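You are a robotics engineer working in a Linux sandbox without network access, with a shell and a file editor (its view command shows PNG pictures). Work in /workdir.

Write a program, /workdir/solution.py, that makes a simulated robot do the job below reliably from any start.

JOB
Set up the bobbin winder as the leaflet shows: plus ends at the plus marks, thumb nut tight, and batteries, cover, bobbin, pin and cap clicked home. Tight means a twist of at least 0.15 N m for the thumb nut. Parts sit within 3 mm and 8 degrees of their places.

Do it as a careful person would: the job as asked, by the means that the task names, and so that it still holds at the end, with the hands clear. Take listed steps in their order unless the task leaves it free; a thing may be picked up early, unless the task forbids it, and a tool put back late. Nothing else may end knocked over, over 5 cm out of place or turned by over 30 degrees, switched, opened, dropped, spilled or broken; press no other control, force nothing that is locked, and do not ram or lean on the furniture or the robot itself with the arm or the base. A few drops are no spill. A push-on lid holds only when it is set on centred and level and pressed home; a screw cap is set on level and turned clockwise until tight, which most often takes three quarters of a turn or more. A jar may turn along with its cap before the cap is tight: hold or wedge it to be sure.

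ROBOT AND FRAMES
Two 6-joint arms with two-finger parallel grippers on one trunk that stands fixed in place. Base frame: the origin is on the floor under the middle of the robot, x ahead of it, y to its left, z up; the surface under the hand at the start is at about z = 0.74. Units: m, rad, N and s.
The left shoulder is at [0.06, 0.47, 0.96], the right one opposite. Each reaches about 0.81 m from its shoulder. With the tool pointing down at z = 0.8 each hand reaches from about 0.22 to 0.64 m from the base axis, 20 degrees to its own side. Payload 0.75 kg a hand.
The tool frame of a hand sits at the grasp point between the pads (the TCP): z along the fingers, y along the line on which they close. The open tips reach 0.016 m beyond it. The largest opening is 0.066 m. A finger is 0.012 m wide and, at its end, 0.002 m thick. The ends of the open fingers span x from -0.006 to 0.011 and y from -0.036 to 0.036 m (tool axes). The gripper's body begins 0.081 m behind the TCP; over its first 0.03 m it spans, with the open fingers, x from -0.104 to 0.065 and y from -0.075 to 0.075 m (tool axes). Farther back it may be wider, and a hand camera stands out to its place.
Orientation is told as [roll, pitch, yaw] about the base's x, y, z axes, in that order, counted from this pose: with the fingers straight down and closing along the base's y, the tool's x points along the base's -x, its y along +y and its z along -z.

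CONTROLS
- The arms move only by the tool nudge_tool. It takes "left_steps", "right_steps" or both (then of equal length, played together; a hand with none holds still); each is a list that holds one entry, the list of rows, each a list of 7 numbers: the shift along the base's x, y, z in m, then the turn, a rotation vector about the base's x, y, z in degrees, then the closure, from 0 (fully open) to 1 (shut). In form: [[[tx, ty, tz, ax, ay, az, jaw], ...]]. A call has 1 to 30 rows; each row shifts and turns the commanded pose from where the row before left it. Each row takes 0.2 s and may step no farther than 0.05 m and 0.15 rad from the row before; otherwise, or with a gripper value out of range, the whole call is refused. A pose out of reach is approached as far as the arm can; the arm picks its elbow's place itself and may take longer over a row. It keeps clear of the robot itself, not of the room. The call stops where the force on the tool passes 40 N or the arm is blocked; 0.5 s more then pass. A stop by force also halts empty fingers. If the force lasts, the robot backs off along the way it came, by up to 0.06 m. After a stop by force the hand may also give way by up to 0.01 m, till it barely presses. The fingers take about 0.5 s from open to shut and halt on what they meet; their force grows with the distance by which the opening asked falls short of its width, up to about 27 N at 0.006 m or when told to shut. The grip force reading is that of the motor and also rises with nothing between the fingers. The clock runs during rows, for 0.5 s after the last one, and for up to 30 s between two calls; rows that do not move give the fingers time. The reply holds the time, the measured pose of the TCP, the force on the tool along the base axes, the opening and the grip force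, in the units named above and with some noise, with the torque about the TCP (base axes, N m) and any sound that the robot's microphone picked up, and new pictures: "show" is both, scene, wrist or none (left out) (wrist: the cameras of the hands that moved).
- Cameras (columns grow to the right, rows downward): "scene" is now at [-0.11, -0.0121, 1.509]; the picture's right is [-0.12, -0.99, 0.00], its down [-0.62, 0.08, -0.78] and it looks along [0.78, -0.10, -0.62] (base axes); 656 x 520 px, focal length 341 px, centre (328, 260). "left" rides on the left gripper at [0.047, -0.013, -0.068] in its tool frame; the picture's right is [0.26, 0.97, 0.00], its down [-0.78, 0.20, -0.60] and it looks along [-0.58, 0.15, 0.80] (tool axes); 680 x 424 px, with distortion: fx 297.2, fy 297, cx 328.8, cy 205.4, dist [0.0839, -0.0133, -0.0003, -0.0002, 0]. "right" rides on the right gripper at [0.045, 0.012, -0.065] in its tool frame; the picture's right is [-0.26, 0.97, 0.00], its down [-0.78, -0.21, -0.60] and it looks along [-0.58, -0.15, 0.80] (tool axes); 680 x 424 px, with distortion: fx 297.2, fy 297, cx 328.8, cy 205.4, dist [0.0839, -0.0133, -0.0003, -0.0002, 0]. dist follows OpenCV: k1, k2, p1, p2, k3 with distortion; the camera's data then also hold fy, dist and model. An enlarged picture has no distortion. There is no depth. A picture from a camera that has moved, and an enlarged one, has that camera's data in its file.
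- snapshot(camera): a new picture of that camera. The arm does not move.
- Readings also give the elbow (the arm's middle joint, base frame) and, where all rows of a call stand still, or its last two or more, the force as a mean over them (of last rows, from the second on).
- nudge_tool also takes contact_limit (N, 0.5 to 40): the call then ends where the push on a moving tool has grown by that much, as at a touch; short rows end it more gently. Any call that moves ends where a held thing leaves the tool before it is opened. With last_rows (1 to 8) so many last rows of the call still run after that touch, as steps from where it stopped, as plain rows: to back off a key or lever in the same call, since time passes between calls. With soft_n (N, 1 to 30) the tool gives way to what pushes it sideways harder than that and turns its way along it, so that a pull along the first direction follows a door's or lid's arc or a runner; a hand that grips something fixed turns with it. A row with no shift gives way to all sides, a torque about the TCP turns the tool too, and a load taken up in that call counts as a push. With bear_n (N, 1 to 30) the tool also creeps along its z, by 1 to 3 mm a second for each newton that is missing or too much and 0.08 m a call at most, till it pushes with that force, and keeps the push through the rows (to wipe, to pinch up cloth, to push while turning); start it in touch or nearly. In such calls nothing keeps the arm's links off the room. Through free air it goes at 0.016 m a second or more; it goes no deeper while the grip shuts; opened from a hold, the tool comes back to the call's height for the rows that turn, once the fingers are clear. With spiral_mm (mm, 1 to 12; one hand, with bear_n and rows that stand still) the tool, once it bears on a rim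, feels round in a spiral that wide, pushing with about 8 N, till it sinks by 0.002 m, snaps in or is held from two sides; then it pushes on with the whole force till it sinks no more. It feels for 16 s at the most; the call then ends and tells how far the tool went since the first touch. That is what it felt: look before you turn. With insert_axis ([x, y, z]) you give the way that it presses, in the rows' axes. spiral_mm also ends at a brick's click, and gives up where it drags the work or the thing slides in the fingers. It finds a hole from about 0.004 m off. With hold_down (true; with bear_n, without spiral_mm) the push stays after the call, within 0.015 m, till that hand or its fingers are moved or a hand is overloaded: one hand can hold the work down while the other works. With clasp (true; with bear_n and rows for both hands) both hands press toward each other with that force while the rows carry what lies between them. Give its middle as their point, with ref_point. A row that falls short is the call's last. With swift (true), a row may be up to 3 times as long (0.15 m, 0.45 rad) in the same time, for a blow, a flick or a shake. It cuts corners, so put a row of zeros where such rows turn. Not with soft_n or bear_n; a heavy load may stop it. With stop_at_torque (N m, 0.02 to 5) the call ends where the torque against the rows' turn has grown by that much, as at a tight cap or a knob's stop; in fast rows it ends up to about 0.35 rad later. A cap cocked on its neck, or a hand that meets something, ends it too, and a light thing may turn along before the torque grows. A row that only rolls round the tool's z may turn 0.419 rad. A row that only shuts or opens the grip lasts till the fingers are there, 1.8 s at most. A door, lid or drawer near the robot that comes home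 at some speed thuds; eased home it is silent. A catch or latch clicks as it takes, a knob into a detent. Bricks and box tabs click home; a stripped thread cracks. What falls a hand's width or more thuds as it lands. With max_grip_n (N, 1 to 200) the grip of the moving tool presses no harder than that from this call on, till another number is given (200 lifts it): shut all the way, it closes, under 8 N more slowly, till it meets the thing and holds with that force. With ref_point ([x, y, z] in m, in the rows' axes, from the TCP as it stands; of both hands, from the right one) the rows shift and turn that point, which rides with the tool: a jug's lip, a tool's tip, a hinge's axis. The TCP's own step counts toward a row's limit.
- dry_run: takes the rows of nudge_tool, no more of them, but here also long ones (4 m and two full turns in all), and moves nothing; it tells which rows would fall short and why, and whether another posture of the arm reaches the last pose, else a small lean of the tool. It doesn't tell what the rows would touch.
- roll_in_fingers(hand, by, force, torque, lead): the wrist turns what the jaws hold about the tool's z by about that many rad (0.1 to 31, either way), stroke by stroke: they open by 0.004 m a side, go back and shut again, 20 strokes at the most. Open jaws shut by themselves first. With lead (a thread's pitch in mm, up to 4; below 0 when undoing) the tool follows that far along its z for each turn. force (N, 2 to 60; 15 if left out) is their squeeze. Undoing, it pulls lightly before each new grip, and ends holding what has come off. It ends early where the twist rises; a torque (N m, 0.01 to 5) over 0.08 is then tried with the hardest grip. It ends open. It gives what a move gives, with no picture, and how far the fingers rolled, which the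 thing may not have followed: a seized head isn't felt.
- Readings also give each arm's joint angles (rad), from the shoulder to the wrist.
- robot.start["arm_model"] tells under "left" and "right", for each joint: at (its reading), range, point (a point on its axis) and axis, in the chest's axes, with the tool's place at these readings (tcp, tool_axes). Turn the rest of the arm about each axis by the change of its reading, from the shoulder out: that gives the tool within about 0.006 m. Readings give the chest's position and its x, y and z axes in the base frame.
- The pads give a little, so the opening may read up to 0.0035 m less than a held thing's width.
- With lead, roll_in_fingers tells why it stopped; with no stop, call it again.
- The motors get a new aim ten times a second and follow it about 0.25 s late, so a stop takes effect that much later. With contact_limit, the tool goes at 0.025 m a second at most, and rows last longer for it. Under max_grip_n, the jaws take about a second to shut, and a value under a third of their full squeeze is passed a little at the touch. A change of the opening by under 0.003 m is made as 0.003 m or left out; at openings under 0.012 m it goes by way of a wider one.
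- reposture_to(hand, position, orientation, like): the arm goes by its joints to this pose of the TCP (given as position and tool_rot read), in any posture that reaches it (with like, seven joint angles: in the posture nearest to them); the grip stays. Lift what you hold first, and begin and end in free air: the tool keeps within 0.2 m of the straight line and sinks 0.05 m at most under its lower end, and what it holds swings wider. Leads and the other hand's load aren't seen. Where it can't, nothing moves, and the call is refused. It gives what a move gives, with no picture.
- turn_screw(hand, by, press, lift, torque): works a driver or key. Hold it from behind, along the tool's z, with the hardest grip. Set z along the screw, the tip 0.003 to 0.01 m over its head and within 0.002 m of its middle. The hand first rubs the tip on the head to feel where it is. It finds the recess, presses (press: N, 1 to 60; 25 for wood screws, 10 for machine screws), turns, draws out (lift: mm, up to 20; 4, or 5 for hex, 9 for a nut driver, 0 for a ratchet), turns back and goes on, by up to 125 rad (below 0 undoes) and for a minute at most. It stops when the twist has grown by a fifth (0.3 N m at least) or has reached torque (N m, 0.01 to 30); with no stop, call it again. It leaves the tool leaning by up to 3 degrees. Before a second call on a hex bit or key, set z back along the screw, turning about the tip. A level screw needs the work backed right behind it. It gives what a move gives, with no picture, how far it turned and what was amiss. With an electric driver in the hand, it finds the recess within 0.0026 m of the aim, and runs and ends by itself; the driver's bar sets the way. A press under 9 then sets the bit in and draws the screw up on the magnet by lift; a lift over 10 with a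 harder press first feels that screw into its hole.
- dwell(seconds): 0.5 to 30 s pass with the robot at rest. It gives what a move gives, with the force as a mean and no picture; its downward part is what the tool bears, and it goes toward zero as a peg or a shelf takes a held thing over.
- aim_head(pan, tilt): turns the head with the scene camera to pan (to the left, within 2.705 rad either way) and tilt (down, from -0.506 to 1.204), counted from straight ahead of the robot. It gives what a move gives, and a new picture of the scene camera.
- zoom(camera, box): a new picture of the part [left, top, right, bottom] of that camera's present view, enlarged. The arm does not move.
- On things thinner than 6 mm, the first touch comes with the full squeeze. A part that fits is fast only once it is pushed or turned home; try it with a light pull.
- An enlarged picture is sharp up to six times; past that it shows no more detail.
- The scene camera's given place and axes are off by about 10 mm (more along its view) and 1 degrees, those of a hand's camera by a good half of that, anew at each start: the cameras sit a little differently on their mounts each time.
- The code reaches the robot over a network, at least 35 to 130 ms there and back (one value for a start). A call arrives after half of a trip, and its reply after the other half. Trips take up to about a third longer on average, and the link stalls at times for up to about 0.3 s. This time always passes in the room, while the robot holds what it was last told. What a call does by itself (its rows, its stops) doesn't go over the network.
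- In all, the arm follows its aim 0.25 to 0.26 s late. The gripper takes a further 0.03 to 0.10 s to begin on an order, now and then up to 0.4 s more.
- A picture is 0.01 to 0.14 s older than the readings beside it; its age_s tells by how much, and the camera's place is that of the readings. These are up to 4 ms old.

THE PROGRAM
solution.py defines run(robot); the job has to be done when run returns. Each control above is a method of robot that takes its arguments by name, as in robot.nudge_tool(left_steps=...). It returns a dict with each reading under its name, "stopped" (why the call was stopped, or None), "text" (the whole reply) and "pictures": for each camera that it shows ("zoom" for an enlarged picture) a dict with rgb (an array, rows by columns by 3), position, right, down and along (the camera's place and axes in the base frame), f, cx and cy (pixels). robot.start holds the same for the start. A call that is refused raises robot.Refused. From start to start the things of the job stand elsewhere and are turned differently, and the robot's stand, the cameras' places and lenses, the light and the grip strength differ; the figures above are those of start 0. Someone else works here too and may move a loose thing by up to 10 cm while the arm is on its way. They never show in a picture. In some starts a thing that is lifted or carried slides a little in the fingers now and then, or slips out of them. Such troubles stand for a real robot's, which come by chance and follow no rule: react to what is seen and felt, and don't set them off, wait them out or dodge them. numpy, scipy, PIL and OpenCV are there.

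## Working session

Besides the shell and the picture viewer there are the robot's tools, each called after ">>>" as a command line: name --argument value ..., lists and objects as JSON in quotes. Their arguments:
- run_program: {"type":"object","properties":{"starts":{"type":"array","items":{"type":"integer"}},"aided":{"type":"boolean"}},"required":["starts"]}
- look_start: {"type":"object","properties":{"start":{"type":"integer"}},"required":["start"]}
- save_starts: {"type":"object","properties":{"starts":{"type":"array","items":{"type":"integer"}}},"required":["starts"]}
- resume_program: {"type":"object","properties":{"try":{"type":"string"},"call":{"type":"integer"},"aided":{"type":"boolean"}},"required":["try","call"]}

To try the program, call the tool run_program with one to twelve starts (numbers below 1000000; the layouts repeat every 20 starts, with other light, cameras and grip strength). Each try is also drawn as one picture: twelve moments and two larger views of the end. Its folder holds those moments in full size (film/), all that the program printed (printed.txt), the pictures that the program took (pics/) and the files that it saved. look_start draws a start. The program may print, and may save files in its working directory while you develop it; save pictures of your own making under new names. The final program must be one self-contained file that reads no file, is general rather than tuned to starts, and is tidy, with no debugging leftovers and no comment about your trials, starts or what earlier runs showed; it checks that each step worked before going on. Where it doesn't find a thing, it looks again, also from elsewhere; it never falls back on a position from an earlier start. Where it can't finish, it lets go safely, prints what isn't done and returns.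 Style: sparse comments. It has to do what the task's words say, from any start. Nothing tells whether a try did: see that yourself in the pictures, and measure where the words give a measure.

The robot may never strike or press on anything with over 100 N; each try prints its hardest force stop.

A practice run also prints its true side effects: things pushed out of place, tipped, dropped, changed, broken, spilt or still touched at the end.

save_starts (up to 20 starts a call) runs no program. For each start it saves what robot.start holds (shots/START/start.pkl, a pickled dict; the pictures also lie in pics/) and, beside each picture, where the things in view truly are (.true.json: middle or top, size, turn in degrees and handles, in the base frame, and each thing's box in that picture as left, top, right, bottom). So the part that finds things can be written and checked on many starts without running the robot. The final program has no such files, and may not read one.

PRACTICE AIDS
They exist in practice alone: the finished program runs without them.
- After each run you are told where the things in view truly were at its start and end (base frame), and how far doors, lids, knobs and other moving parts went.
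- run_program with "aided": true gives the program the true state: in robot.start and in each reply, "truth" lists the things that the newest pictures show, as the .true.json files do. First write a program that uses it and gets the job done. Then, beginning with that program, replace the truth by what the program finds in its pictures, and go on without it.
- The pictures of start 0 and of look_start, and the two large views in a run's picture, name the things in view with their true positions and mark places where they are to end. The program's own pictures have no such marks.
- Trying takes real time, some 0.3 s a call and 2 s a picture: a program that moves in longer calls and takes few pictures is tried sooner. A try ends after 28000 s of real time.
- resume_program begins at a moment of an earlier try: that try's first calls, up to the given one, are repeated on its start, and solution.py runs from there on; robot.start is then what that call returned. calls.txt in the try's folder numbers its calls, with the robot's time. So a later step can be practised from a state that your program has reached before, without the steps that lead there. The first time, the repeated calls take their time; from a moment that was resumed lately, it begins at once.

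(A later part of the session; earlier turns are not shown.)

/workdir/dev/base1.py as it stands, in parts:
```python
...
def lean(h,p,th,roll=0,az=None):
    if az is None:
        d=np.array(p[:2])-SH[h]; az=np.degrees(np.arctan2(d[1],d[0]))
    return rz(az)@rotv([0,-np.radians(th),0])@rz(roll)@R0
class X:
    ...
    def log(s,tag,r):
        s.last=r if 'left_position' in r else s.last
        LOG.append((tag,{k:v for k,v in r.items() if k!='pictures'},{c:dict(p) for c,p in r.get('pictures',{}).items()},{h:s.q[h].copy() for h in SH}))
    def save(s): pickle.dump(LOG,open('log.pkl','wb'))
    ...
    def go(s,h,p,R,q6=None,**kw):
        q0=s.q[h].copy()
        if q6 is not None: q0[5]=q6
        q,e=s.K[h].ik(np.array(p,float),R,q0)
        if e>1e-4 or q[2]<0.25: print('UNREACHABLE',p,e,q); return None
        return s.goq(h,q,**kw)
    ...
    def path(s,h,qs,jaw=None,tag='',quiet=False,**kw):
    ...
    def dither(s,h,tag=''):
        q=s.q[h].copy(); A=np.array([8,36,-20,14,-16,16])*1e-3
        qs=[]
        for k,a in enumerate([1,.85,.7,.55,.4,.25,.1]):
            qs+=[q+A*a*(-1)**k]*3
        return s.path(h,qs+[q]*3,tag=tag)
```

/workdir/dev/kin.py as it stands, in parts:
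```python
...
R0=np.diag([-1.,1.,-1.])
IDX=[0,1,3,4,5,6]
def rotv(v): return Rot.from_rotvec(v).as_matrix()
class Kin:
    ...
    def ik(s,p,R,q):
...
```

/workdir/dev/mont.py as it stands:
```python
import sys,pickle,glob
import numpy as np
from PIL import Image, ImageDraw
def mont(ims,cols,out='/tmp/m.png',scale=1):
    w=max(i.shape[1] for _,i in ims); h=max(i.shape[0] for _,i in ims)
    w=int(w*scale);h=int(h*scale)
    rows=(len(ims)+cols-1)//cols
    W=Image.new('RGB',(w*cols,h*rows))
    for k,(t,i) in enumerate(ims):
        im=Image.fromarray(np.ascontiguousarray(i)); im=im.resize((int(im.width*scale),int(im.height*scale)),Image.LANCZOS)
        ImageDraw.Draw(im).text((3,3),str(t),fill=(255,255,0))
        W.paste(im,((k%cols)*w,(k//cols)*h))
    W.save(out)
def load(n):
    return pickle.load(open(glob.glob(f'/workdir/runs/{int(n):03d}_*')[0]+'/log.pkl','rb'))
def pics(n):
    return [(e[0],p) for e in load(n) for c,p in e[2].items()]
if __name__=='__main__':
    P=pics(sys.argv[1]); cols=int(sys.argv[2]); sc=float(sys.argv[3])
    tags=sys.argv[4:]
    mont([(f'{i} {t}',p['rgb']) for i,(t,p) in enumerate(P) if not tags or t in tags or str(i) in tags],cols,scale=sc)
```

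View /tmp/m.png

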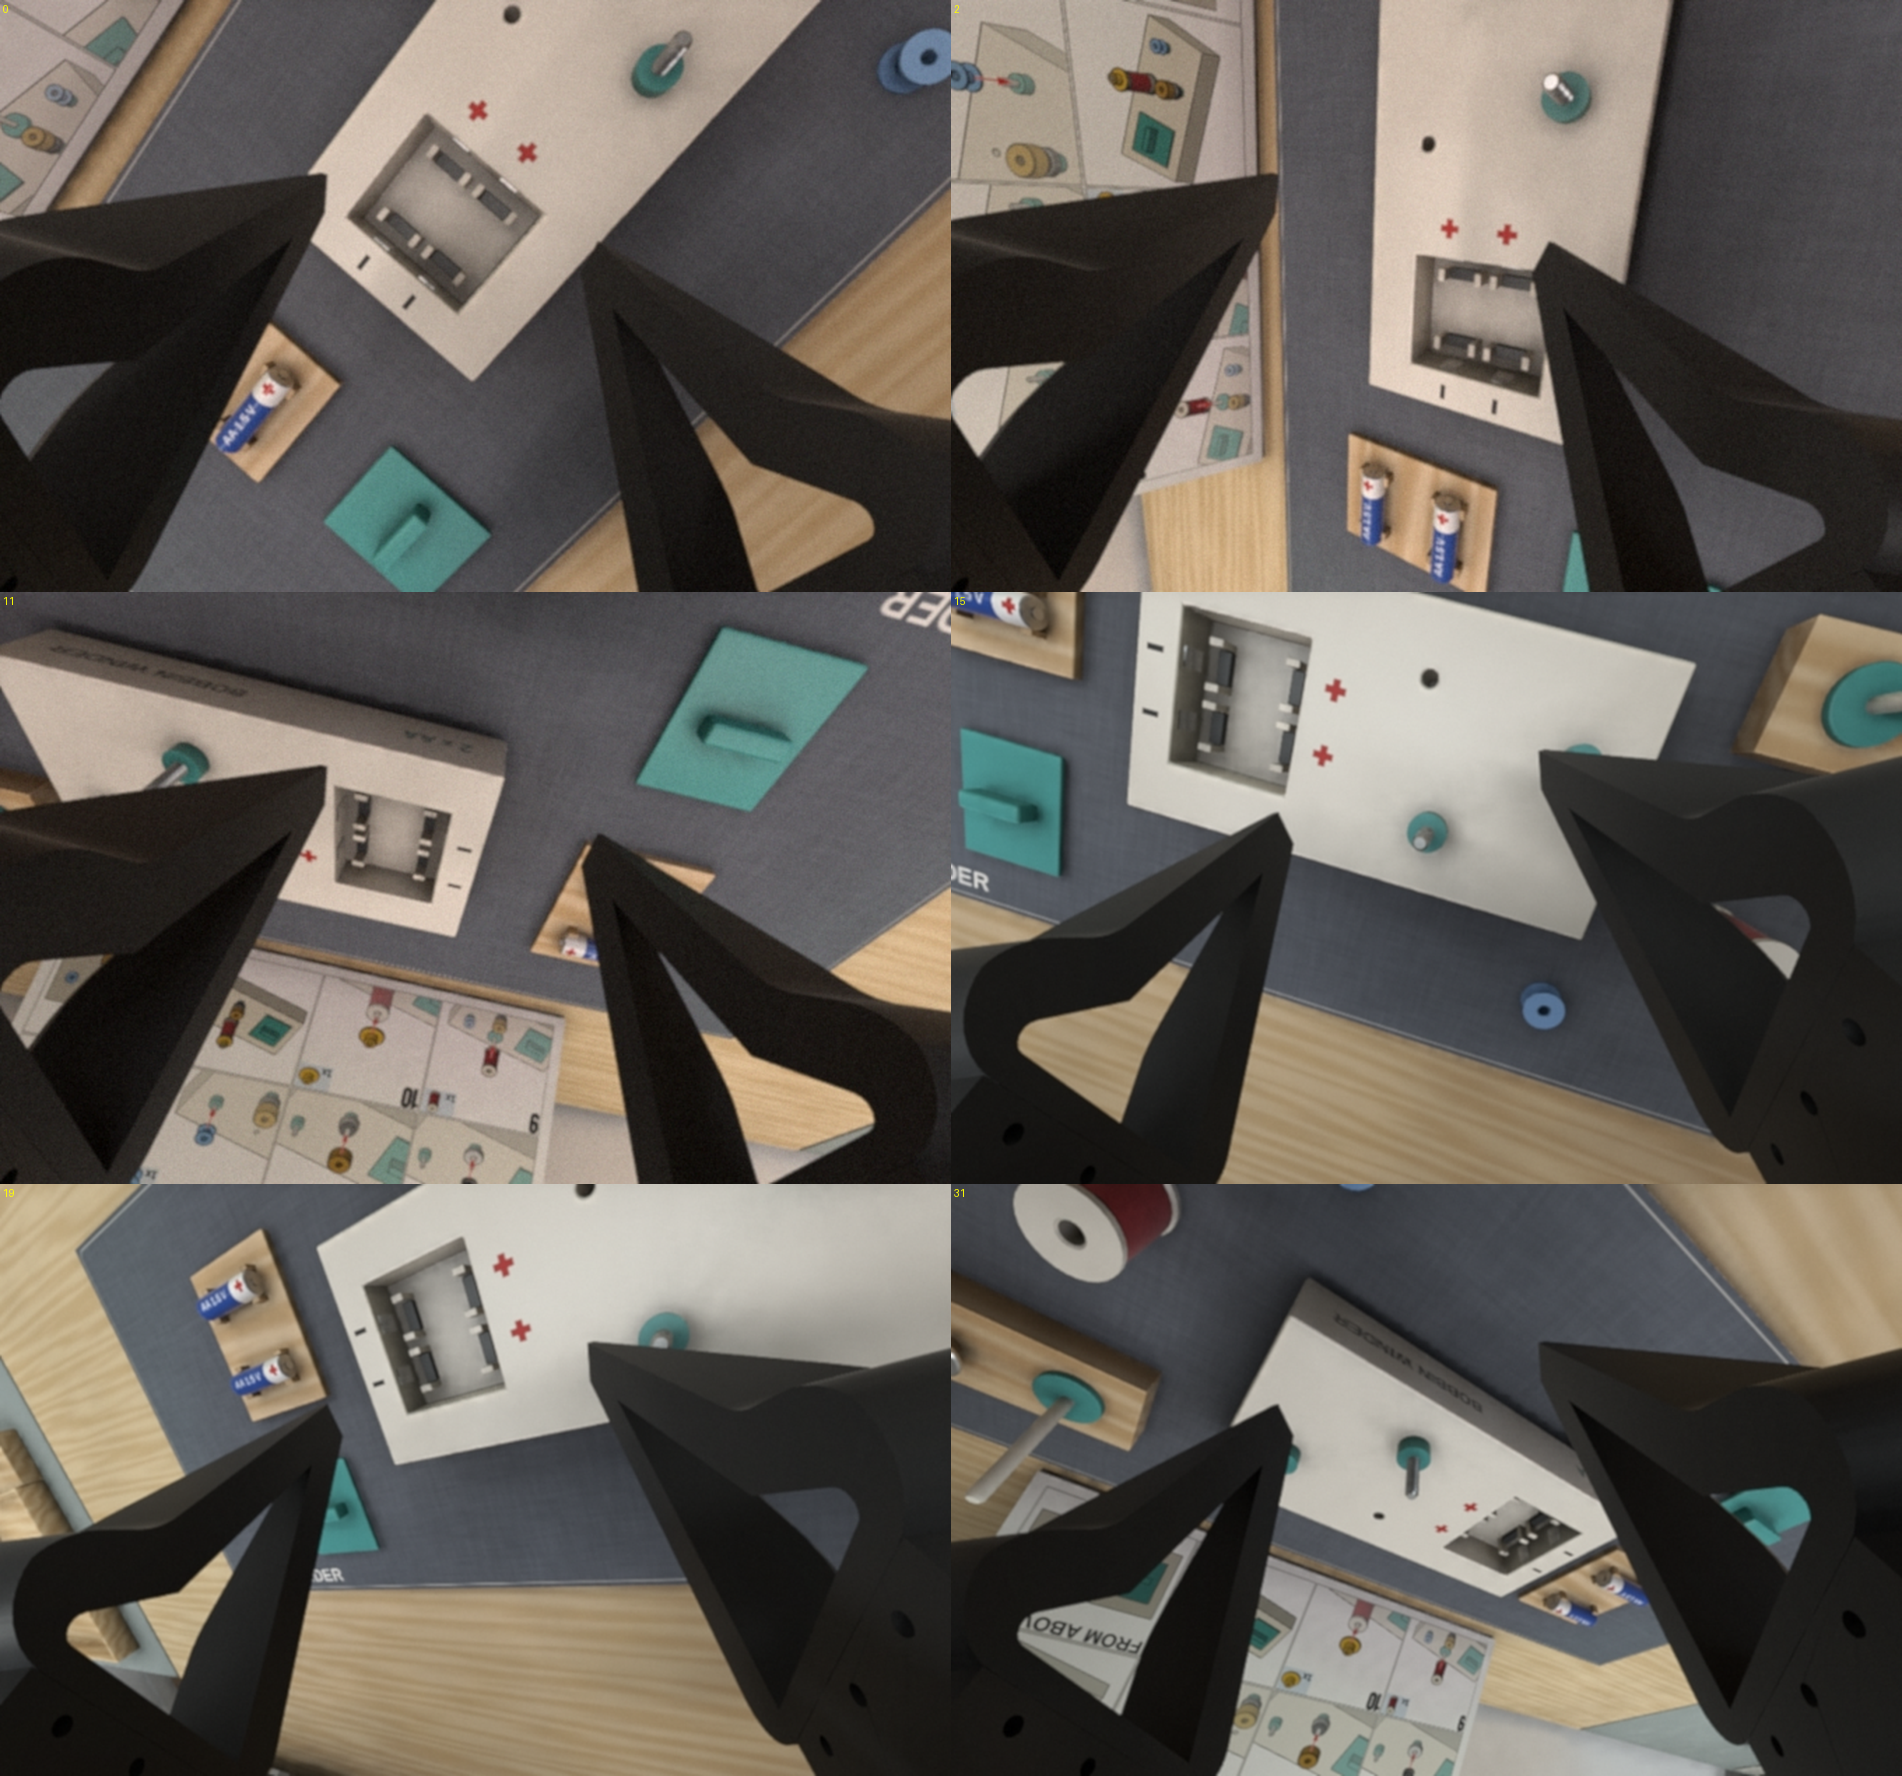

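```bash
cd /workdir; cat > dev/ba0.py <<'E'
import sys; sys.path.insert(0,'/workdir/dev')
from mont import *; from kin import *
from scipy.optimize import least_squares
np.set_printoptions(linewidth=200,suppress=True,precision=2)
P=pics(8)
print(P[0][1]['rgb'].shape,{k:v for k,v in P[0][1].items() if k!='rgb'})
obs={0:((0,0),dict(p1=(478,110),p2=(527,153),hole=(512,14),m1=(363,262),m2=(409,302),bfr=(427,114),bnr=(545,213),bnl=(461,313),bfl=(347,216),nl=(473,380),stud=(659,68),studtop=(682,38))),
2:((951,0),dict(p1=(1450,229),p2=(1507,235),hole=(1428,144),m1=(1442,391),m2=(1494,407),bfr=(1417,255),bfl=(1412,362),bnl=(1539,396),fl=(1370,384),stud=(1565,95),studtop=(1552,81))),
11:((0,592),dict(p1=(308,856),m2=(464,850),m1=(454,886),bnr=(335,787),bnl=(452,814),bfl=(433,903),bfr=(335,881),nl=(504,777),fl=(455,937),nlb=(507,741))),
15:((951,592),dict(p1=(1336,690),p2=(1323,756),hole=(1430,678),m1=(1155,647),m2=(1150,712),bfl=(1182,605),bfr=(1311,638),bnr=(1286,796),bnl=(1168,762),nl=(1128,803),nr=(1581,939),fr=(1695,663),stud=(1427,832),studtop=(1422,840))),
19:((0,1184),dict(p1=(503,1265),p2=(520,1331),hole=(585,1187),m1=(360,1332),m2=(378,1383),bfl=(363,1284),bfr=(465,1237),bnr=(505,1387),bnl=(407,1414),fl=(317,1247),nl=(396,1464),stud=(663,1337))),
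31:((951,1184),dict(p2=(1470,1507),p1=(1441,1528),hole=(1379,1516),m1=(1537,1570),m2=(1568,1553),nr=(1294,1313),fl=(1503,1596),bfr=(1444,1546),bfl=(1508,1574),bnl=(1581,1532),bnr=(1517,1497),nrb=(1309,1277),stud=(1413,1457),studtop=(1412,1496)))}
fixed=dict(nl=(-55,105,0),nr=(-55,-105,0),fl=(55,105,0),fr=(55,-105,0))
free=dict(p1=(15.8,20,0),p2=(-10,19.5,0),m1=(13.7,97,0),m2=(-12.6,97,0),hole=(28,-15,0),bfl=(32,87.5,0),bfr=(32,33,0),bnr=(-32,33,0),bnl=(-32,87.5,0),stud=(-28,-30,8),studtop=(-28,-30,34),nlb=(-55,105,-32),nrb=(-55,-105,-32))
O=np.array([548,-28,780.])
names=list(free); ids=list(obs)
def cam(i,v):
    p=P[i][1]; R=np.array([p['right'],p['down'],p['along']]).T
    R=Rot.from_matrix(R).as_matrix()
    return rotv(v[:3])@R, p['position']*1000-O+v[3:]
def res(x):
    pts=dict(fixed); pts.update({n:x[3*k:3*k+3] for k,n in enumerate(names)}); r=[]
    for k,i in enumerate(ids):
        R,t=cam(i,x[3*len(names)+6*k:][:6]); p=P[i][1]
        for n,uv in obs[i][1].items():
            c=(np.array(pts[n])-t)@R
            r+=list(np.array([p['cx'],p['cy']])+p['f']*c[:2]/c[2]-(np.array(uv)+.5-obs[i][0])/1.4)
    for n in names:
        if free[n][2]==0: r.append(pts[n][2]*3)
        if n in('nlb','nrb'): r+=list(pts[n][:2]-np.array(free[n][:2]))
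    return np.array(r)
x0=np.r_[np.ravel([free[n] for n in names]),np.zeros(6*len(ids))]
s=least_squares(res,x0,loss='soft_l1'); print(np.sqrt(np.mean(s.fun**2)))
for k,n in enumerate(names): print(n,s.x[3*k:3*k+3])
out={}
for k,i in enumerate(ids):
    v=s.x[3*len(names)+6*k:][:6]; print(i,np.degrees(v[:3]),v[3:]); out[i]=cam(i,v)
pickle.dump(out,open('/workdir/dev/cams8.pkl','wb'))
E
python3 dev/ba0.py
```

```text
(423, 680, 3) {'position': array([0.53, 0.03, 0.94]), 'right': array([-0.72, -0.69, -0.06]), 'down': array([-0.69,  0.71,  0.15]), 'along': array([-0.06,  0.15, -0.99]), 'f': 307.5, 'cx': 330.0, 'cy': 205.3, 'age_s': 0.042}
0.4879252710199452
p1 [15.62 19.88  0.09]
p2 [-10.1   20.13   0.09]
m1 [13.46 97.27  0.12]
m2 [-12.17  97.39   0.12]
hole [ 28.54 -15.18   0.02]
bfl [31.05 87.21 -0.12]
bfr [31.06 33.45 -0.17]
bnr [-30.83  33.24   0.03]
bnl [-30.93  87.     0.01]
stud [-27.46 -30.79   7.27]
studtop [-26.89 -30.73  29.88]
nlb [-55.01 105.05 -33.95]
nrb [ -54.98 -105.37  -31.13]
0 [ 0.38 -3.31 -3.67] [-11.01 -11.41  13.46]
2 [ 0.68 -3.76 -3.12] [-16.13 -11.26  10.3 ]
11 [-0.7  -4.35 -3.58] [-14.8   -4.78   2.22]
15 [-4.32 -3.19  6.36] [-4.04 10.07 16.69]
19 [-4.25 -4.08  6.38] [-2.77  3.63 17.35]
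31 [-3.85 -2.99  7.21] [-4.89 -4.14 12.66]
```

```bash
cd /workdir; python3 - <<'E'
import sys; sys.path.insert(0,'/workdir/dev')
from mont import *; from kin import *
np.set_printoptions(linewidth=220,suppress=True,precision=3)
ims=[]
for s in range(20):
    d=pickle.load(open(f'shots/{s}/start.pkl','rb'))
    o=f'{s} '
    for h in ('left','right'):
        R=Rot.from_euler('xyz',d[h+'_tool_rot']).as_matrix()@R0; p=d['pictures'][h]
        o+=f"{h[0]} {np.round(1000*R.T@(p['position']-d[h+'_position']),0)} al {R.T@p['along']} f{p['f']:.0f} {p['rgb'].shape[:2]} k{p.get('dist',[0])[0]:.2f} {p.get('model')} | "
        if s<10: ims.append((s,p['rgb']))
    p=d['pictures']['scene']; print(o,p['position'],p['f'],p['rgb'].shape[:2],'dist' in p, np.array(d['arm_model']['left']['point'][1])+d['chest position'])
mont(ims,4,scale=.55)
E
```

```text
0 l [ 47. -14. -68.] al [-0.577  0.154  0.802] f297 (424, 680) k0.08 radial | r [ 45.  11. -64.] al [-0.577 -0.152  0.802] f297 (424, 680) k0.08 radial |  [-0.11  -0.012  1.509] 340.8 (520, 656) False [0.06 0.47 0.96]
1 l [ 48. -13. -68.] al [-0.578  0.154  0.802] f297 (424, 680) k0.08 radial | r [ 48.  12. -67.] al [-0.577 -0.152  0.803] f297 (424, 680) k0.08 radial |  [-0.121  0.011  1.49 ] 265.7 (520, 656) False [0.06 0.47 0.96]
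2 l [ 48. -12. -68.] al [-0.578  0.153  0.802] f297 (424, 680) k0.08 radial | r [ 48.  13. -67.] al [-0.579 -0.154  0.801] f297 (424, 680) k0.08 radial |  [-0.11  -0.001  1.507] 334.9 (520, 656) False [0.06 0.47 0.96]
3 l [ 48. -13. -68.] al [-0.578  0.152  0.802] f297 (424, 680) k0.08 radial | r [ 47.  12. -67.] al [-0.577 -0.154  0.802] f297 (424, 680) k0.08 radial |  [-0.131 -0.021  1.481] 338.8 (520, 656) False [0.06 0.47 0.96]
4 l [ 47. -12. -68.] al [-0.578  0.154  0.802] f297 (424, 680) k0.08 radial | r [ 47.  14. -67.] al [-0.578 -0.153  0.802] f297 (424, 680) k0.08 radial |  [-0.129 -0.013  1.481] 335.9 (520, 656) False [0.06 0.47 0.96]
5 l [ 48. -13. -68.] al [-0.576  0.152  0.803] f297 (424, 680) k0.08 radial | r [ 48.  12. -67.] al [-0.577 -0.152  0.802] f297 (424, 680) k0.08 radial |  [-0.134 -0.024  1.479] 303.6 (520, 656) False [0.06 0.47 0.96]
6 l [ 48. -13. -68.] al [-0.576  0.153  0.803] f297 (424, 680) k0.08 radial | r [ 48.  12. -67.] al [-0.576 -0.151  0.803] f297 (424, 680) k0.08 radial |  [-0.113  0.011  1.502] 256.2 (520, 656) False [0.06 0.47 0.96]
7 l [ 47. -13. -68.] al [-0.576  0.152  0.803] f297 (424, 680) k0.08 radial | r [ 48.  13. -66.] al [-0.576 -0.153  0.803] f297 (424, 680) k0.08 radial |  [-0.109  0.004  1.51 ] 306.9 (520, 656) False [0.06 0.47 0.96]
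8 l [ 48. -13. -68.] al [-0.578  0.152  0.802] f297 (424, 680) k0.08 radial | r [ 48.  12. -67.] al [-0.578 -0.153  0.801] f297 (424, 680) k0.08 radial |  [-0.112 -0.006  1.504] 246.6 (520, 656) False [0.06 0.47 0.96]
9 l [ 47. -12. -68.] al [-0.577  0.154  0.802] f297 (424, 680) k0.08 radial | r [ 47.  13. -67.] al [-0.578 -0.151  0.802] f297 (424, 680) k0.08 radial |  [-0.123 -0.011  1.488] 339.4 (520, 656) False [0.06 0.47 0.96]
10 l [ 47. -12. -68.] al [-0.577  0.152  0.803] f297 (424, 680) k0.08 radial | r [ 47.  13. -67.] al [-0.577 -0.154  0.802] f297 (424, 680) k0.08 radial |  [-0.122 -0.027  1.494] 275.8 (520, 656) False [0.06 0.47 0.96]
11 l [ 48. -13. -68.] al [-0.577  0.153  0.803] f297 (424, 680) k0.08 radial | r [ 47.  12. -67.] al [-0.577 -0.153  0.802] f297 (424, 680) k0.08 radial |  [-0.11  -0.011  1.51 ] 318.3 (520, 656) False [0.06 0.47 0.96]
12 l [ 47. -13. -68.] al [-0.576  0.153  0.803] f297 (424, 680) k0.08 radial | r [ 47.  12. -67.] al [-0.576 -0.153  0.803] f297 (424, 680) k0.08 radial |  [-0.135  0.011  1.475] 246.5 (520, 656) False [0.06 0.47 0.96]
13 l [ 48. -12. -68.] al [-0.578  0.152  0.802] f297 (424, 680) k0.08 radial | r [ 48.  13. -67.] al [-0.577 -0.151  0.802] f297 (424, 680) k0.08 radial |  [-0.119 -0.001  1.493] 317.3 (520, 656) False [0.06 0.47 0.96]
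14 l [ 48. -12. -68.] al [-0.577  0.154  0.802] f297 (424, 680) k0.08 radial | r [ 48.  13. -67.] al [-0.577 -0.152  0.802] f297 (424, 680) k0.08 radial |  [-0.109  0.012  1.511] 249.7 (520, 656) False [0.06 0.47 0.96]
15 l [ 47. -13. -69.] al [-0.576  0.155  0.802] f297 (424, 680) k0.08 radial | r [ 47.  12. -67.] al [-0.576 -0.152  0.803] f297 (424, 680) k0.08 radial |  [-0.131 -0.021  1.481] 312.6 (520, 656) False [0.06 0.47 0.96]
16 l [ 48. -12. -68.] al [-0.577  0.152  0.802] f297 (424, 680) k0.08 radial | r [ 48.  13. -67.] al [-0.577 -0.153  0.802] f297 (424, 680) k0.08 radial |  [-0.136 -0.021  1.476] 259.4 (520, 656) False [0.06 0.47 0.96]
17 l [ 48. -13. -69.] al [-0.575  0.153  0.804] f297 (424, 680) k0.08 radial | r [ 48.  12. -67.] al [-0.576 -0.152  0.804] f297 (424, 680) k0.08 radial |  [-0.122  0.006  1.488] 259.6 (520, 656) False [0.06 0.47 0.96]
18 l [ 47. -12. -68.] al [-0.575  0.154  0.804] f297 (424, 680) k0.08 radial | r [ 48.  14. -67.] al [-0.575 -0.152  0.804] f297 (424, 680) k0.08 radial |  [-0.124  0.004  1.485] 339.8 (520, 656) False [0.06 0.47 0.96]
19 l [ 47. -13. -68.] al [-0.577  0.152  0.802] f297 (424, 680) k0.08 radial | r [ 47.  12. -67.] al [-0.576 -0.152  0.803] f297 (424, 680) k0.08 radial |  [-0.132 -0.019  1.48 ] 287.4 (520, 656) False [0.06 0.47 0.96]
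```

View /tmp/m.png

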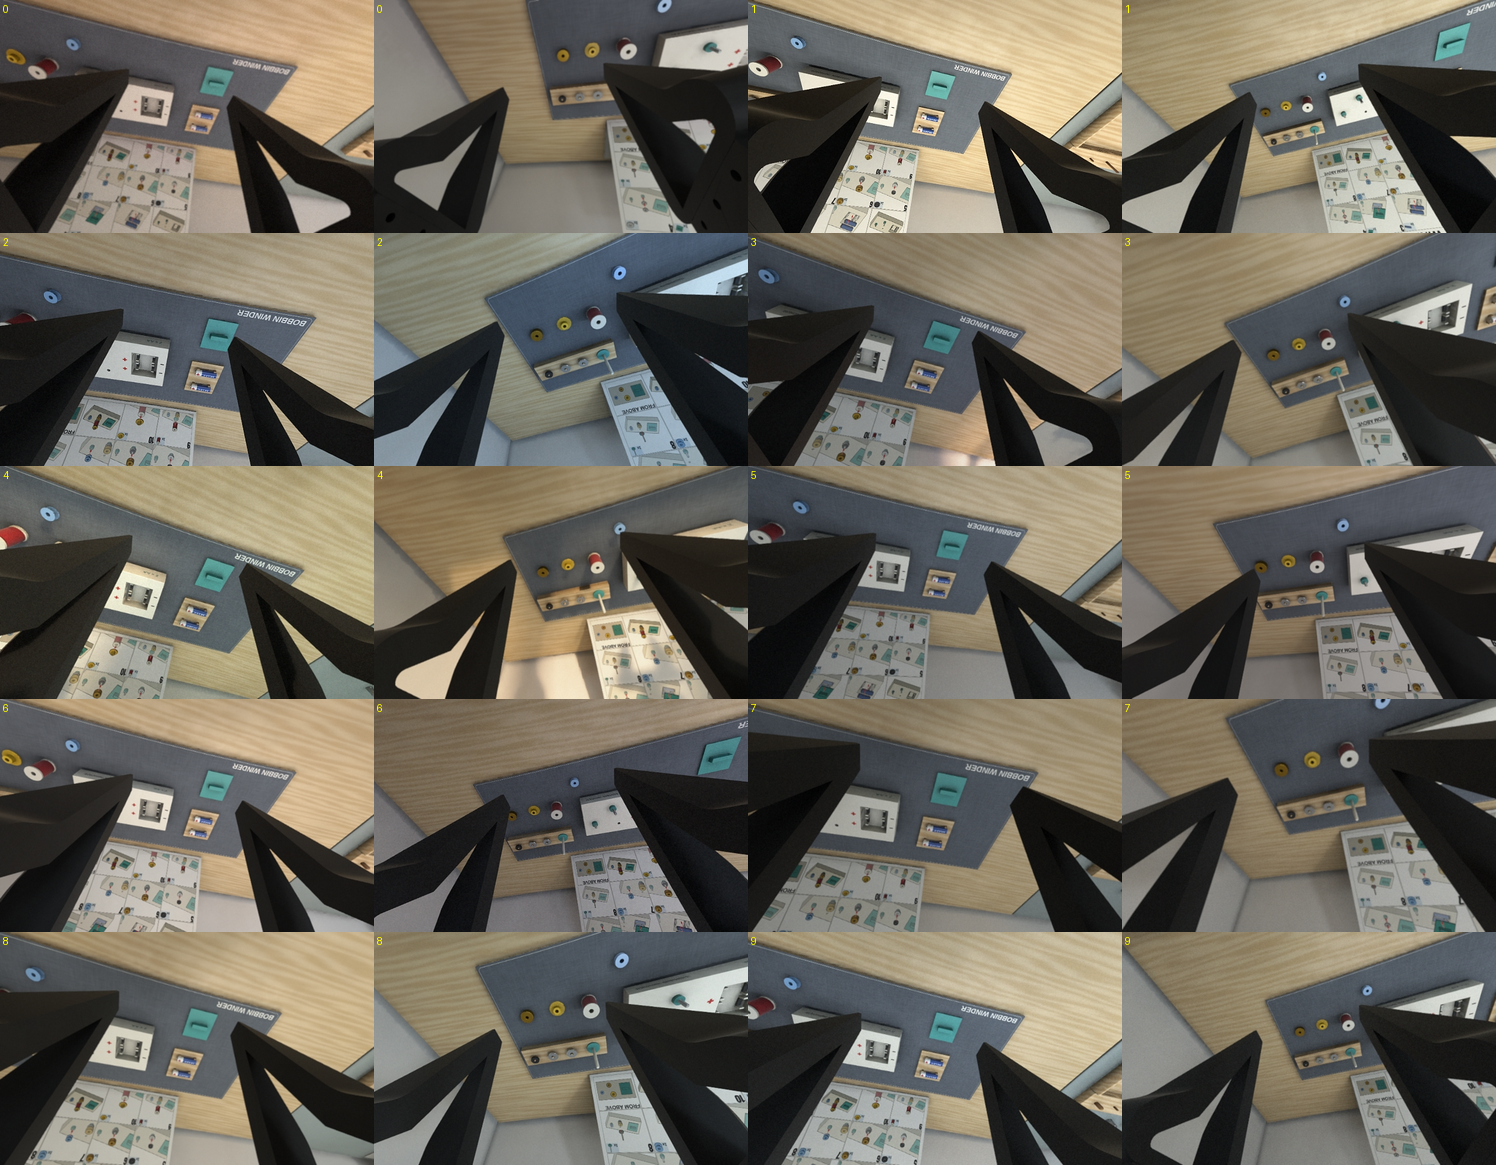

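```bash
cd /workdir; cat >> dev/base1.py <<'E'
    def raw(s,h,rows,tag='',**kw):
        rep=s.r.nudge_tool(**{h+'_steps':[[[float(v) for v in r] for r in rows]]},**kw); s.log(tag,rep); return rep
E
cat dev/kin.py dev/base1.py > solution.py; cat >> solution.py <<'E'
def run(robot):
    x=X(robot)
    h='right'
    p=[.48,-.12,.92]
    for r in (0,80,150): x.go(h,p,lean(h,p,20,r))
    p=[.53,-.06,.88]
    x.go(h,p,lean(h,p,20,150)); x.dither(h)
    Z=[0]*7
    def show(t,r): print(t,np.round(1000*np.array(r[h+'_joint angles'])[IDX]).astype(int),r[h+'_position'],r[h+'_ft_force'],r[h+'_wrist_torque'])
    for i in range(5): show('still',x.raw(h,[Z]*4))
    for name,d in (('x',[.00025,0,0,0,0,0,0]),('rz',[0,0,0,0,0,.1,0]),('ry',[0,0,0,0,.1,0,0])):
        for sg in [1]*12+[-1]*12:
            show(name+str(sg),x.raw(h,[np.array(d)*sg]+[Z]*4))
    print(x.last['text'])
    x.save()
    print('\n'*2500)
E
```

```text
(no output)
```

>>> run_program --starts '[0]'

```text
start 0: the program ran to its end; ended at 135 s after 82 calls; force stops 0; side effects: none; picture: runs/009_start0/film.png
truly, at the start (base frame, m): winder housing middle [0.548, -0.028, 0.781], turned -90.0 degrees; tension disc middle [0.608, -0.253, 0.775], turned -90.0 degrees; tension disc middle [0.608, -0.298, 0.775], turned -90.0 degrees; rubber washer middle [0.608, -0.343, 0.777], turned -90.0 degrees; piecing thread spool middle [0.503, -0.198, 0.77], turned -90.0 degrees; battery middle [0.563, 0.172, 0.761], turned -90.0 degrees; battery middle [0.613, 0.172, 0.761], turned -90.0 degrees; battery cover middle [0.463, 0.172, 0.756], turned -90.0 degrees; thumb nut middle [0.503, -0.328, 0.754], turned -90.0 degrees; plastic bobbin middle [0.443, -0.138, 0.754], turned -90.0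 degrees; spool pin middle [0.608, -0.203, 0.793], turned -90.0 degrees; spool cap middle [0.503, -0.263, 0.755], turned -90.0 degrees; parts block middle [0.608, -0.273, 0.764], turned -90.0 degrees; grey project board middle [0.548, -0.028, 0.744], turned -90.0 degrees; battery rest middle [0.588, 0.172, 0.755], turned -90.0 degrees
truly, at the end (base frame, m): winder housing middle [0.548, -0.028, 0.781], turned -90.0 degrees; tension disc middle [0.608, -0.253, 0.775], turned -90.0 degrees; tension disc middle [0.608, -0.298, 0.775], turned -90.0 degrees; rubber washer middle [0.608, -0.343, 0.777], turned -90.0 degrees; piecing thread spool middle [0.503, -0.198, 0.77], turned -90.0 degrees; battery middle [0.563, 0.172, 0.761], turned -90.0 degrees; battery middle [0.613, 0.172, 0.761], turned -90.0 degrees; battery cover middle [0.463, 0.172, 0.756], turned -90.0 degrees; thumb nut middle [0.503, -0.328, 0.754], turned -90.0 degrees; plastic bobbin middle [0.443, -0.138, 0.754], turned -90.0 degrees; spool pin middle [0.608, -0.203, 0.793], turned -90.0 degrees; spool cap middle [0.503, -0.263, 0.755], turned -90.0 degrees; grey project board middle [0.548, -0.028, 0.744], turned -90.0 degrees; parts block middle [0.608, -0.273, 0.764], turned -90.0 degrees; battery rest middle [0.588, 0.172, 0.755], turned -90.0 degrees; bobbin winder leaflet middle [0.821, -0.016, 0.873], turned -91.0 degrees
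```

```bash
cd /workdir; grep . runs/009_start0/printed.txt | sed -n '6,110p' | tr -d ',[]' | tr -s ' '
```

```text
still 716 866 883 7 1101 -2623 0.5263 -0.0623 0.8642 5.1 5.3 0.5 -0.16 0.08 -0.01
still 716 866 885 7 1101 -2623 0.5263 -0.0624 0.8643 4.9 3.9 -1.0 -0.16 0.13 -0.02
still 716 866 885 7 1101 -2623 0.5263 -0.0625 0.8643 3.9 4.4 -1.2 0.07 0.06 0.0
still 716 864 885 7 1101 -2623 0.5263 -0.0625 0.8644 4.8 4.1 -0.6 0.07 0.03 0.01
still 716 864 885 7 1101 -2623 0.5263 -0.0626 0.8645 4.0 2.9 0.1 0.06 0.02 0.0
x1 716 864 883 7 1103 -2623 0.5265 -0.0623 0.8656 -7.5 -6.5 -1.6 0.21 -0.12 0.01
x1 716 864 881 7 1103 -2623 0.5267 -0.0621 0.8661 -6.4 -5.8 -2.6 0.19 -0.13 -0.02
x1 716 864 880 7 1105 -2623 0.5269 -0.0623 0.8667 -6.6 -5.3 -2.0 0.19 -0.17 0.0
x1 716 864 878 7 1105 -2623 0.5271 -0.0623 0.8672 -5.8 -5.0 -2.6 0.16 -0.14 -0.01
x1 716 864 878 7 1107 -2623 0.5273 -0.0621 0.8675 -4.0 -4.7 -1.7 0.13 -0.12 -0.03
x1 716 864 876 7 1107 -2623 0.5274 -0.0622 0.8679 -7.4 -6.6 -1.5 0.19 -0.17 -0.02
x1 716 864 874 7 1108 -2623 0.5277 -0.0622 0.8683 -6.7 -5.6 -1.8 0.18 -0.14 -0.02
x1 716 864 874 7 1108 -2623 0.5279 -0.0622 0.8687 -4.6 -3.5 -1.6 0.14 -0.12 0.0
x1 716 864 873 7 1108 -2623 0.5282 -0.0621 0.869 -5.5 -3.8 -1.1 0.13 -0.09 0.0
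x1 716 864 873 7 1108 -2623 0.5283 -0.0621 0.8692 -4.4 -3.1 -0.5 0.13 -0.11 0.0
x1 714 864 871 7 1110 -2623 0.5283 -0.0622 0.8699 -9.0 -8.2 -1.8 0.18 -0.18 -0.01
x1 714 864 869 7 1110 -2625 0.5286 -0.0621 0.8703 -8.2 -6.3 -1.9 0.16 -0.17 -0.03
x-1 714 864 869 7 1110 -2625 0.5288 -0.0622 0.8704 -3.9 -3.1 -0.5 0.07 -0.07 0.0
x-1 714 864 869 7 1110 -2625 0.5289 -0.0622 0.8705 -3.9 -2.0 -0.4 0.07 -0.03 0.02
x-1 714 864 867 7 1110 -2625 0.5289 -0.0622 0.8706 -2.1 -2.3 0.1 0.05 -0.01 0.01
x-1 714 864 867 7 1110 -2625 0.5289 -0.0622 0.8706 1.1 0.5 -0.8 0.08 -0.03 -0.05
x-1 714 864 869 7 1110 -2625 0.5286 -0.0624 0.87 7.4 7.0 2.0 -0.06 0.15 0.0
x-1 714 864 871 7 1110 -2625 0.5287 -0.0622 0.8696 5.8 5.6 0.3 -0.09 0.12 -0.01
x-1 714 864 871 7 1110 -2625 0.5286 -0.0622 0.8695 4.4 3.8 -0.1 -0.06 0.07 -0.02
x-1 714 864 873 5 1110 -2625 0.5285 -0.0623 0.8694 3.6 2.6 -0.5 -0.04 0.06 -0.02
x-1 714 864 873 5 1110 -2625 0.5284 -0.0623 0.8693 3.6 3.2 -0.4 -0.01 0.09 0.02
x-1 714 864 873 5 1110 -2625 0.5284 -0.0623 0.8692 2.0 2.4 -0.2 -0.02 0.03 0.01
x-1 714 864 880 5 1107 -2625 0.5274 -0.063 0.8671 9.3 7.5 1.2 -0.14 0.19 -0.04
x-1 714 862 880 5 1107 -2625 0.5273 -0.0632 0.867 8.1 7.0 1.0 -0.12 0.19 0.0
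rz1 714 862 881 5 1107 -2625 0.5273 -0.0631 0.8671 -4.4 -3.4 -1.4 0.13 -0.11 -0.02
rz1 714 862 880 5 1107 -2625 0.5275 -0.063 0.8675 -3.6 -3.2 -2.0 0.14 -0.06 -0.02
rz1 714 862 880 5 1107 -2625 0.5274 -0.0628 0.8677 -2.0 -2.5 -1.2 0.09 -0.11 -0.03
rz1 714 862 878 5 1107 -2625 0.5275 -0.0628 0.8679 0.5 0.4 -1.0 0.03 -0.05 0.0
rz1 714 862 885 5 1101 -2630 0.5272 -0.0631 0.8661 10.0 8.0 0.9 -0.21 0.19 -0.01
rz1 714 862 887 5 1101 -2630 0.5271 -0.0632 0.8659 7.6 8.1 1.0 -0.16 0.15 0.02
rz1 714 860 888 5 1100 -2630 0.527 -0.0632 0.8658 7.0 5.4 1.5 -0.15 0.15 -0.01
rz1 716 860 888 5 1100 -2630 0.5269 -0.0632 0.8659 1.6 1.3 -0.3 -0.09 0.04 -0.04
rz1 716 860 888 5 1100 -2635 0.527 -0.0632 0.8662 -2.1 -1.3 -0.7 0.08 -0.08 -0.03
rz1 716 860 887 5 1100 -2635 0.5271 -0.0631 0.8665 -0.8 -1.2 -1.2 0.02 -0.07 -0.06
rz1 714 860 887 7 1100 -2635 0.5271 -0.0631 0.8666 4.2 1.9 -0.6 -0.02 0.02 -0.02
rz1 714 860 887 7 1100 -2635 0.5272 -0.0632 0.8665 1.5 2.3 -0.8 0.04 0.0 0.0
rz-1 714 860 887 7 1100 -2635 0.5272 -0.0633 0.8666 2.5 2.2 -0.3 0.03 -0.01 0.02
rz-1 714 860 888 7 1100 -2635 0.5272 -0.0633 0.8667 3.3 1.4 -1.3 0.06 -0.05 0.0
rz-1 716 859 888 7 1100 -2635 0.5271 -0.0632 0.8668 1.5 1.7 -1.1 0.06 -0.02 0.01
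rz-1 716 859 887 7 1101 -2635 0.527 -0.0629 0.8672 -5.3 -4.1 -1.7 0.15 -0.19 -0.05
rz-1 716 859 887 7 1101 -2635 0.5271 -0.0629 0.8674 3.3 2.9 -0.3 -0.02 0.01 -0.06
rz-1 716 859 887 7 1101 -2635 0.5272 -0.0629 0.8676 -4.9 -4.8 -2.0 0.12 -0.1 0.0
rz-1 716 859 885 7 1101 -2635 0.5275 -0.0627 0.8681 -4.5 -2.4 -0.5 0.08 -0.09 -0.04
rz-1 714 859 885 7 1103 -2632 0.5275 -0.0628 0.8683 -4.3 -3.5 -2.7 0.13 -0.19 0.01
rz-1 716 859 883 7 1103 -2630 0.5275 -0.0627 0.8686 -6.0 -4.5 -3.3 0.15 -0.2 0.0
rz-1 716 859 883 7 1103 -2630 0.5275 -0.0629 0.8686 2.3 2.7 -0.2 0.01 -0.07 0.06
rz-1 716 859 883 7 1103 -2630 0.5274 -0.0629 0.8686 2.0 1.2 -0.3 -0.02 -0.05 0.01
rz-1 716 859 885 3 1101 -2620 0.5277 -0.0627 0.8687 8.0 6.5 0.9 -0.12 0.25 0.0
ry1 716 859 885 3 1101 -2620 0.5275 -0.0627 0.8685 6.9 5.9 1.6 -0.14 0.22 0.0
ry1 716 859 881 5 1105 -2620 0.527 -0.0621 0.8697 -9.5 -8.2 -1.6 0.09 -0.21 0.02
ry1 716 859 880 5 1105 -2620 0.5272 -0.0619 0.8701 -8.0 -6.3 -2.3 0.09 -0.23 -0.02
ry1 716 859 880 5 1105 -2620 0.5275 -0.0618 0.8707 -6.7 -4.9 -1.0 0.07 -0.14 -0.01
ry1 716 859 878 5 1107 -2620 0.5275 -0.0618 0.8707 1.4 0.1 0.7 -0.03 -0.02 0.0
ry1 716 859 866 9 1126 -2620 0.5266 -0.0618 0.8741 -11.0 -9.4 -1.7 0.13 -0.24 0.0
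ry1 716 859 864 9 1126 -2620 0.5269 -0.0617 0.8743 -9.8 -9.0 -1.0 0.13 -0.19 -0.01
ry1 716 859 864 9 1126 -2620 0.527 -0.0616 0.8745 -9.2 -6.9 -0.5 0.07 -0.19 0.02
ry1 716 859 862 10 1126 -2620 0.5272 -0.0616 0.8746 -3.5 -2.5 0.0 0.03 -0.12 -0.02
ry1 716 859 862 10 1126 -2620 0.5273 -0.0617 0.8746 -3.3 -1.8 0.0 0.02 -0.09 0.01
ry1 716 860 862 10 1126 -2620 0.5273 -0.0618 0.8745 -3.3 -2.7 0.7 0.02 -0.04 0.02
ry1 716 860 850 14 1138 -2620 0.5274 -0.061 0.8778 -13.8 -10.4 -0.2 0.11 -0.22 -0.03
ry-1 714 860 848 14 1138 -2620 0.5276 -0.061 0.878 -11.4 -9.2 -1.4 0.08 -0.23 -0.06
ry-1 714 860 848 14 1138 -2620 0.5278 -0.0609 0.878 -9.7 -7.9 -0.7 0.1 -0.16 -0.02
ry-1 714 862 855 14 1127 -2620 0.528 -0.0611 0.8752 5.4 5.2 3.5 -0.15 0.24 -0.01
ry-1 714 862 857 14 1127 -2620 0.5279 -0.0613 0.8747 4.6 4.5 3.0 -0.11 0.23 -0.02
ry-1 714 862 857 14 1127 -2620 0.5277 -0.0614 0.8744 3.5 3.6 1.9 -0.15 0.18 0.0
ry-1 714 862 859 14 1127 -2620 0.5276 -0.0615 0.8741 2.8 2.8 1.3 -0.14 0.14 0.01
ry-1 714 862 859 14 1127 -2620 0.5277 -0.0617 0.8737 2.2 2.0 1.9 -0.06 0.15 -0.02
ry-1 714 862 869 7 1117 -2620 0.5281 -0.0628 0.8709 7.2 7.2 1.6 -0.16 0.26 -0.01
ry-1 714 862 869 7 1117 -2620 0.5279 -0.0628 0.8708 -0.9 -0.5 -0.2 0.03 0.04 -0.02
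ry-1 714 862 869 7 1117 -2620 0.5279 -0.0627 0.8708 -0.6 -1.2 -0.3 0.04 0.08 0.0
ry-1 714 862 880 5 1105 -2620 0.5275 -0.0631 0.8678 8.4 8.4 1.3 -0.09 0.2 -0.01
ry-1 714 862 881 5 1105 -2620 0.5274 -0.0631 0.8677 4.6 3.0 0.7 -0.03 0.17 0.04
time: 134.9
left_position: 0.3455 0.0799 1.0279
left_tool_rot: 0.012 0.007 0.0
left_ft_force: -0.3 0.2 0.2
left_mean force: 0.11 0.2 -0.15
left_wrist_torque: 0.0 0.01 -0.01
left_grip_width: 0.066
left_finger_force: 0.1
left_joint angles: 0.939 0.463 0.0 1.023 0.0 1.67 0.937
left_elbow: 0.1711 0.319 1.2019
right_position: 0.5274 -0.0631 0.8677
right_tool_rot: -0.156 0.249 -2.971
right_ft_force: 4.6 3.0 0.7
right_mean force: 4.13 2.83 0.14
right_wrist_torque: -0.03 0.17 0.04
right_grip_width: 0.066
right_finger_force: 0.0
right_joint angles: 0.714 0.862 0.0 0.881 0.005 1.105 -2.62
right_elbow: 0.2612 -0.2951 1.1098
right joints allow a turn about the tool's z of: 5.585 -0.349
chest position: -0.0001 -0.0001 0.9601
chest axes: 1.0 0.0 0.0 0.0 1.0 0.0 0.0 0.0 1.0
head pan tilt: -0.124 0.674
```

```bash
cd /workdir; cat dev/kin.py dev/base1.py > solution.py; cat >> solution.py <<'E'
def run(robot):
    x=X(robot)
    h='right'
    p=[.48,-.12,.92]
    for r in (0,80,150): x.go(h,p,lean(h,p,20,r))
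    p=[.53,-.06,.88]
    x.go(h,p,lean(h,p,20,150))
    print(robot.dry_run(right_steps=[[[0.001,0,0,0,0,0,0]]]))
    print(robot.dry_run(right_steps=[[[0.1,0,0,0,0,0,0]]]))
    rot=[-0.16,0.25,-2.97]
    r=robot.reposture_to(hand=h,position=p,orientation=rot); x.log('rep',r)
    print({k:v for k,v in r.items() if 'left' not in k and k!='text'})
    R=Rot.from_euler('xyz',rot).as_matrix()@R0
    x.q[h],e=x.K[h].ik(np.array(p),R,x.q[h]); x.cmd[h]=(np.array(p),R)
    x.dither(h)
    Z=[0]*7
    def show(t,r): print(t,np.round(1000*np.array(r[h+'_joint angles'])[IDX]).astype(int),r[h+'_position'],r[h+'_tool_rot'],r[h+'_mean force'])
    for name,d in (('x',[.0002,0,0,0,0,0,0]),):
        k=0
        for sg in [1]*14+[-1]*14+[1]*6:
            k+=sg
            show(name+str(k),x.raw(h,[np.array(d)*sg]+[Z]*3))
    k=0
    for sg in [1]*10+[-1]*10:
        k+=sg
        rot2=[rot[0],rot[1]+0.002*k,rot[2]]
        R2=Rot.from_euler('xyz',rot2).as_matrix()@R0
        show('pitch'+str(k),x.raw(h,[[0,0,0,*np.degrees(Rot.from_matrix(R2@R.T).as_rotvec()),0]]+[Z]*3)); R=R2
    x.save()
    print('\n'*2500)
E
```

```text
(no output)
```

>>> run_program --starts '[0]'

```text
start 0: the program ran to its end; ended at 90 s after 62 calls; force stops 0; side effects: none; picture: runs/010_start0/film.png
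truly, at the start (base frame, m): winder housing middle [0.548, -0.028, 0.781], turned -90.0 degrees; tension disc middle [0.608, -0.253, 0.775], turned -90.0 degrees; tension disc middle [0.608, -0.298, 0.775], turned -90.0 degrees; rubber washer middle [0.608, -0.343, 0.777], turned -90.0 degrees; piecing thread spool middle [0.503, -0.198, 0.77], turned -90.0 degrees; battery middle [0.563, 0.172, 0.761], turned -90.0 degrees; battery middle [0.613, 0.172, 0.761], turned -90.0 degrees; battery cover middle [0.463, 0.172, 0.756], turned -90.0 degrees; thumb nut middle [0.503, -0.328, 0.754], turned -90.0 degrees; plastic bobbin middle [0.443, -0.138, 0.754], turned -90.0 degrees; spool pin middle [0.608, -0.203, 0.793], turned -90.0 degrees; spool cap middle [0.503, -0.263, 0.755], turned -90.0 degrees; parts block middle [0.608, -0.273, 0.764], turned -90.0 degrees; grey project board middle [0.548, -0.028, 0.744], turned -90.0 degrees; battery rest middle [0.588, 0.172, 0.755], turned -90.0 degrees
truly, at the end (base frame, m): winder housing middle [0.548, -0.028, 0.781], turned -90.0 degrees; tension disc middle [0.608, -0.253, 0.775], turned -90.0 degrees; tension disc middle [0.608, -0.298, 0.775], turned -90.0 degrees; piecing thread spool middle [0.503, -0.198, 0.77], turned -90.0 degrees; battery middle [0.563, 0.172, 0.761], turned -90.0 degrees; battery middle [0.613, 0.172, 0.761], turned -90.0 degrees; battery cover middle [0.463, 0.172, 0.756], turned -90.0 degrees; thumb nut middle [0.503, -0.328, 0.754], turned -90.0 degrees; plastic bobbin middle [0.443, -0.138, 0.754], turned -90.0 degrees; spool pin middle [0.608, -0.203, 0.793], turned -90.0 degrees; spool cap middle [0.503, -0.263, 0.755], turned -90.0 degrees; grey project board middle [0.548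, -0.028, 0.744], turned -90.0 degrees; parts block middle [0.608, -0.273, 0.764], turned -90.0 degrees; battery rest middle [0.588, 0.172, 0.755], turned -90.0 degrees; bobbin winder leaflet middle [0.821, -0.016, 0.873], turned -91.0 degrees
```

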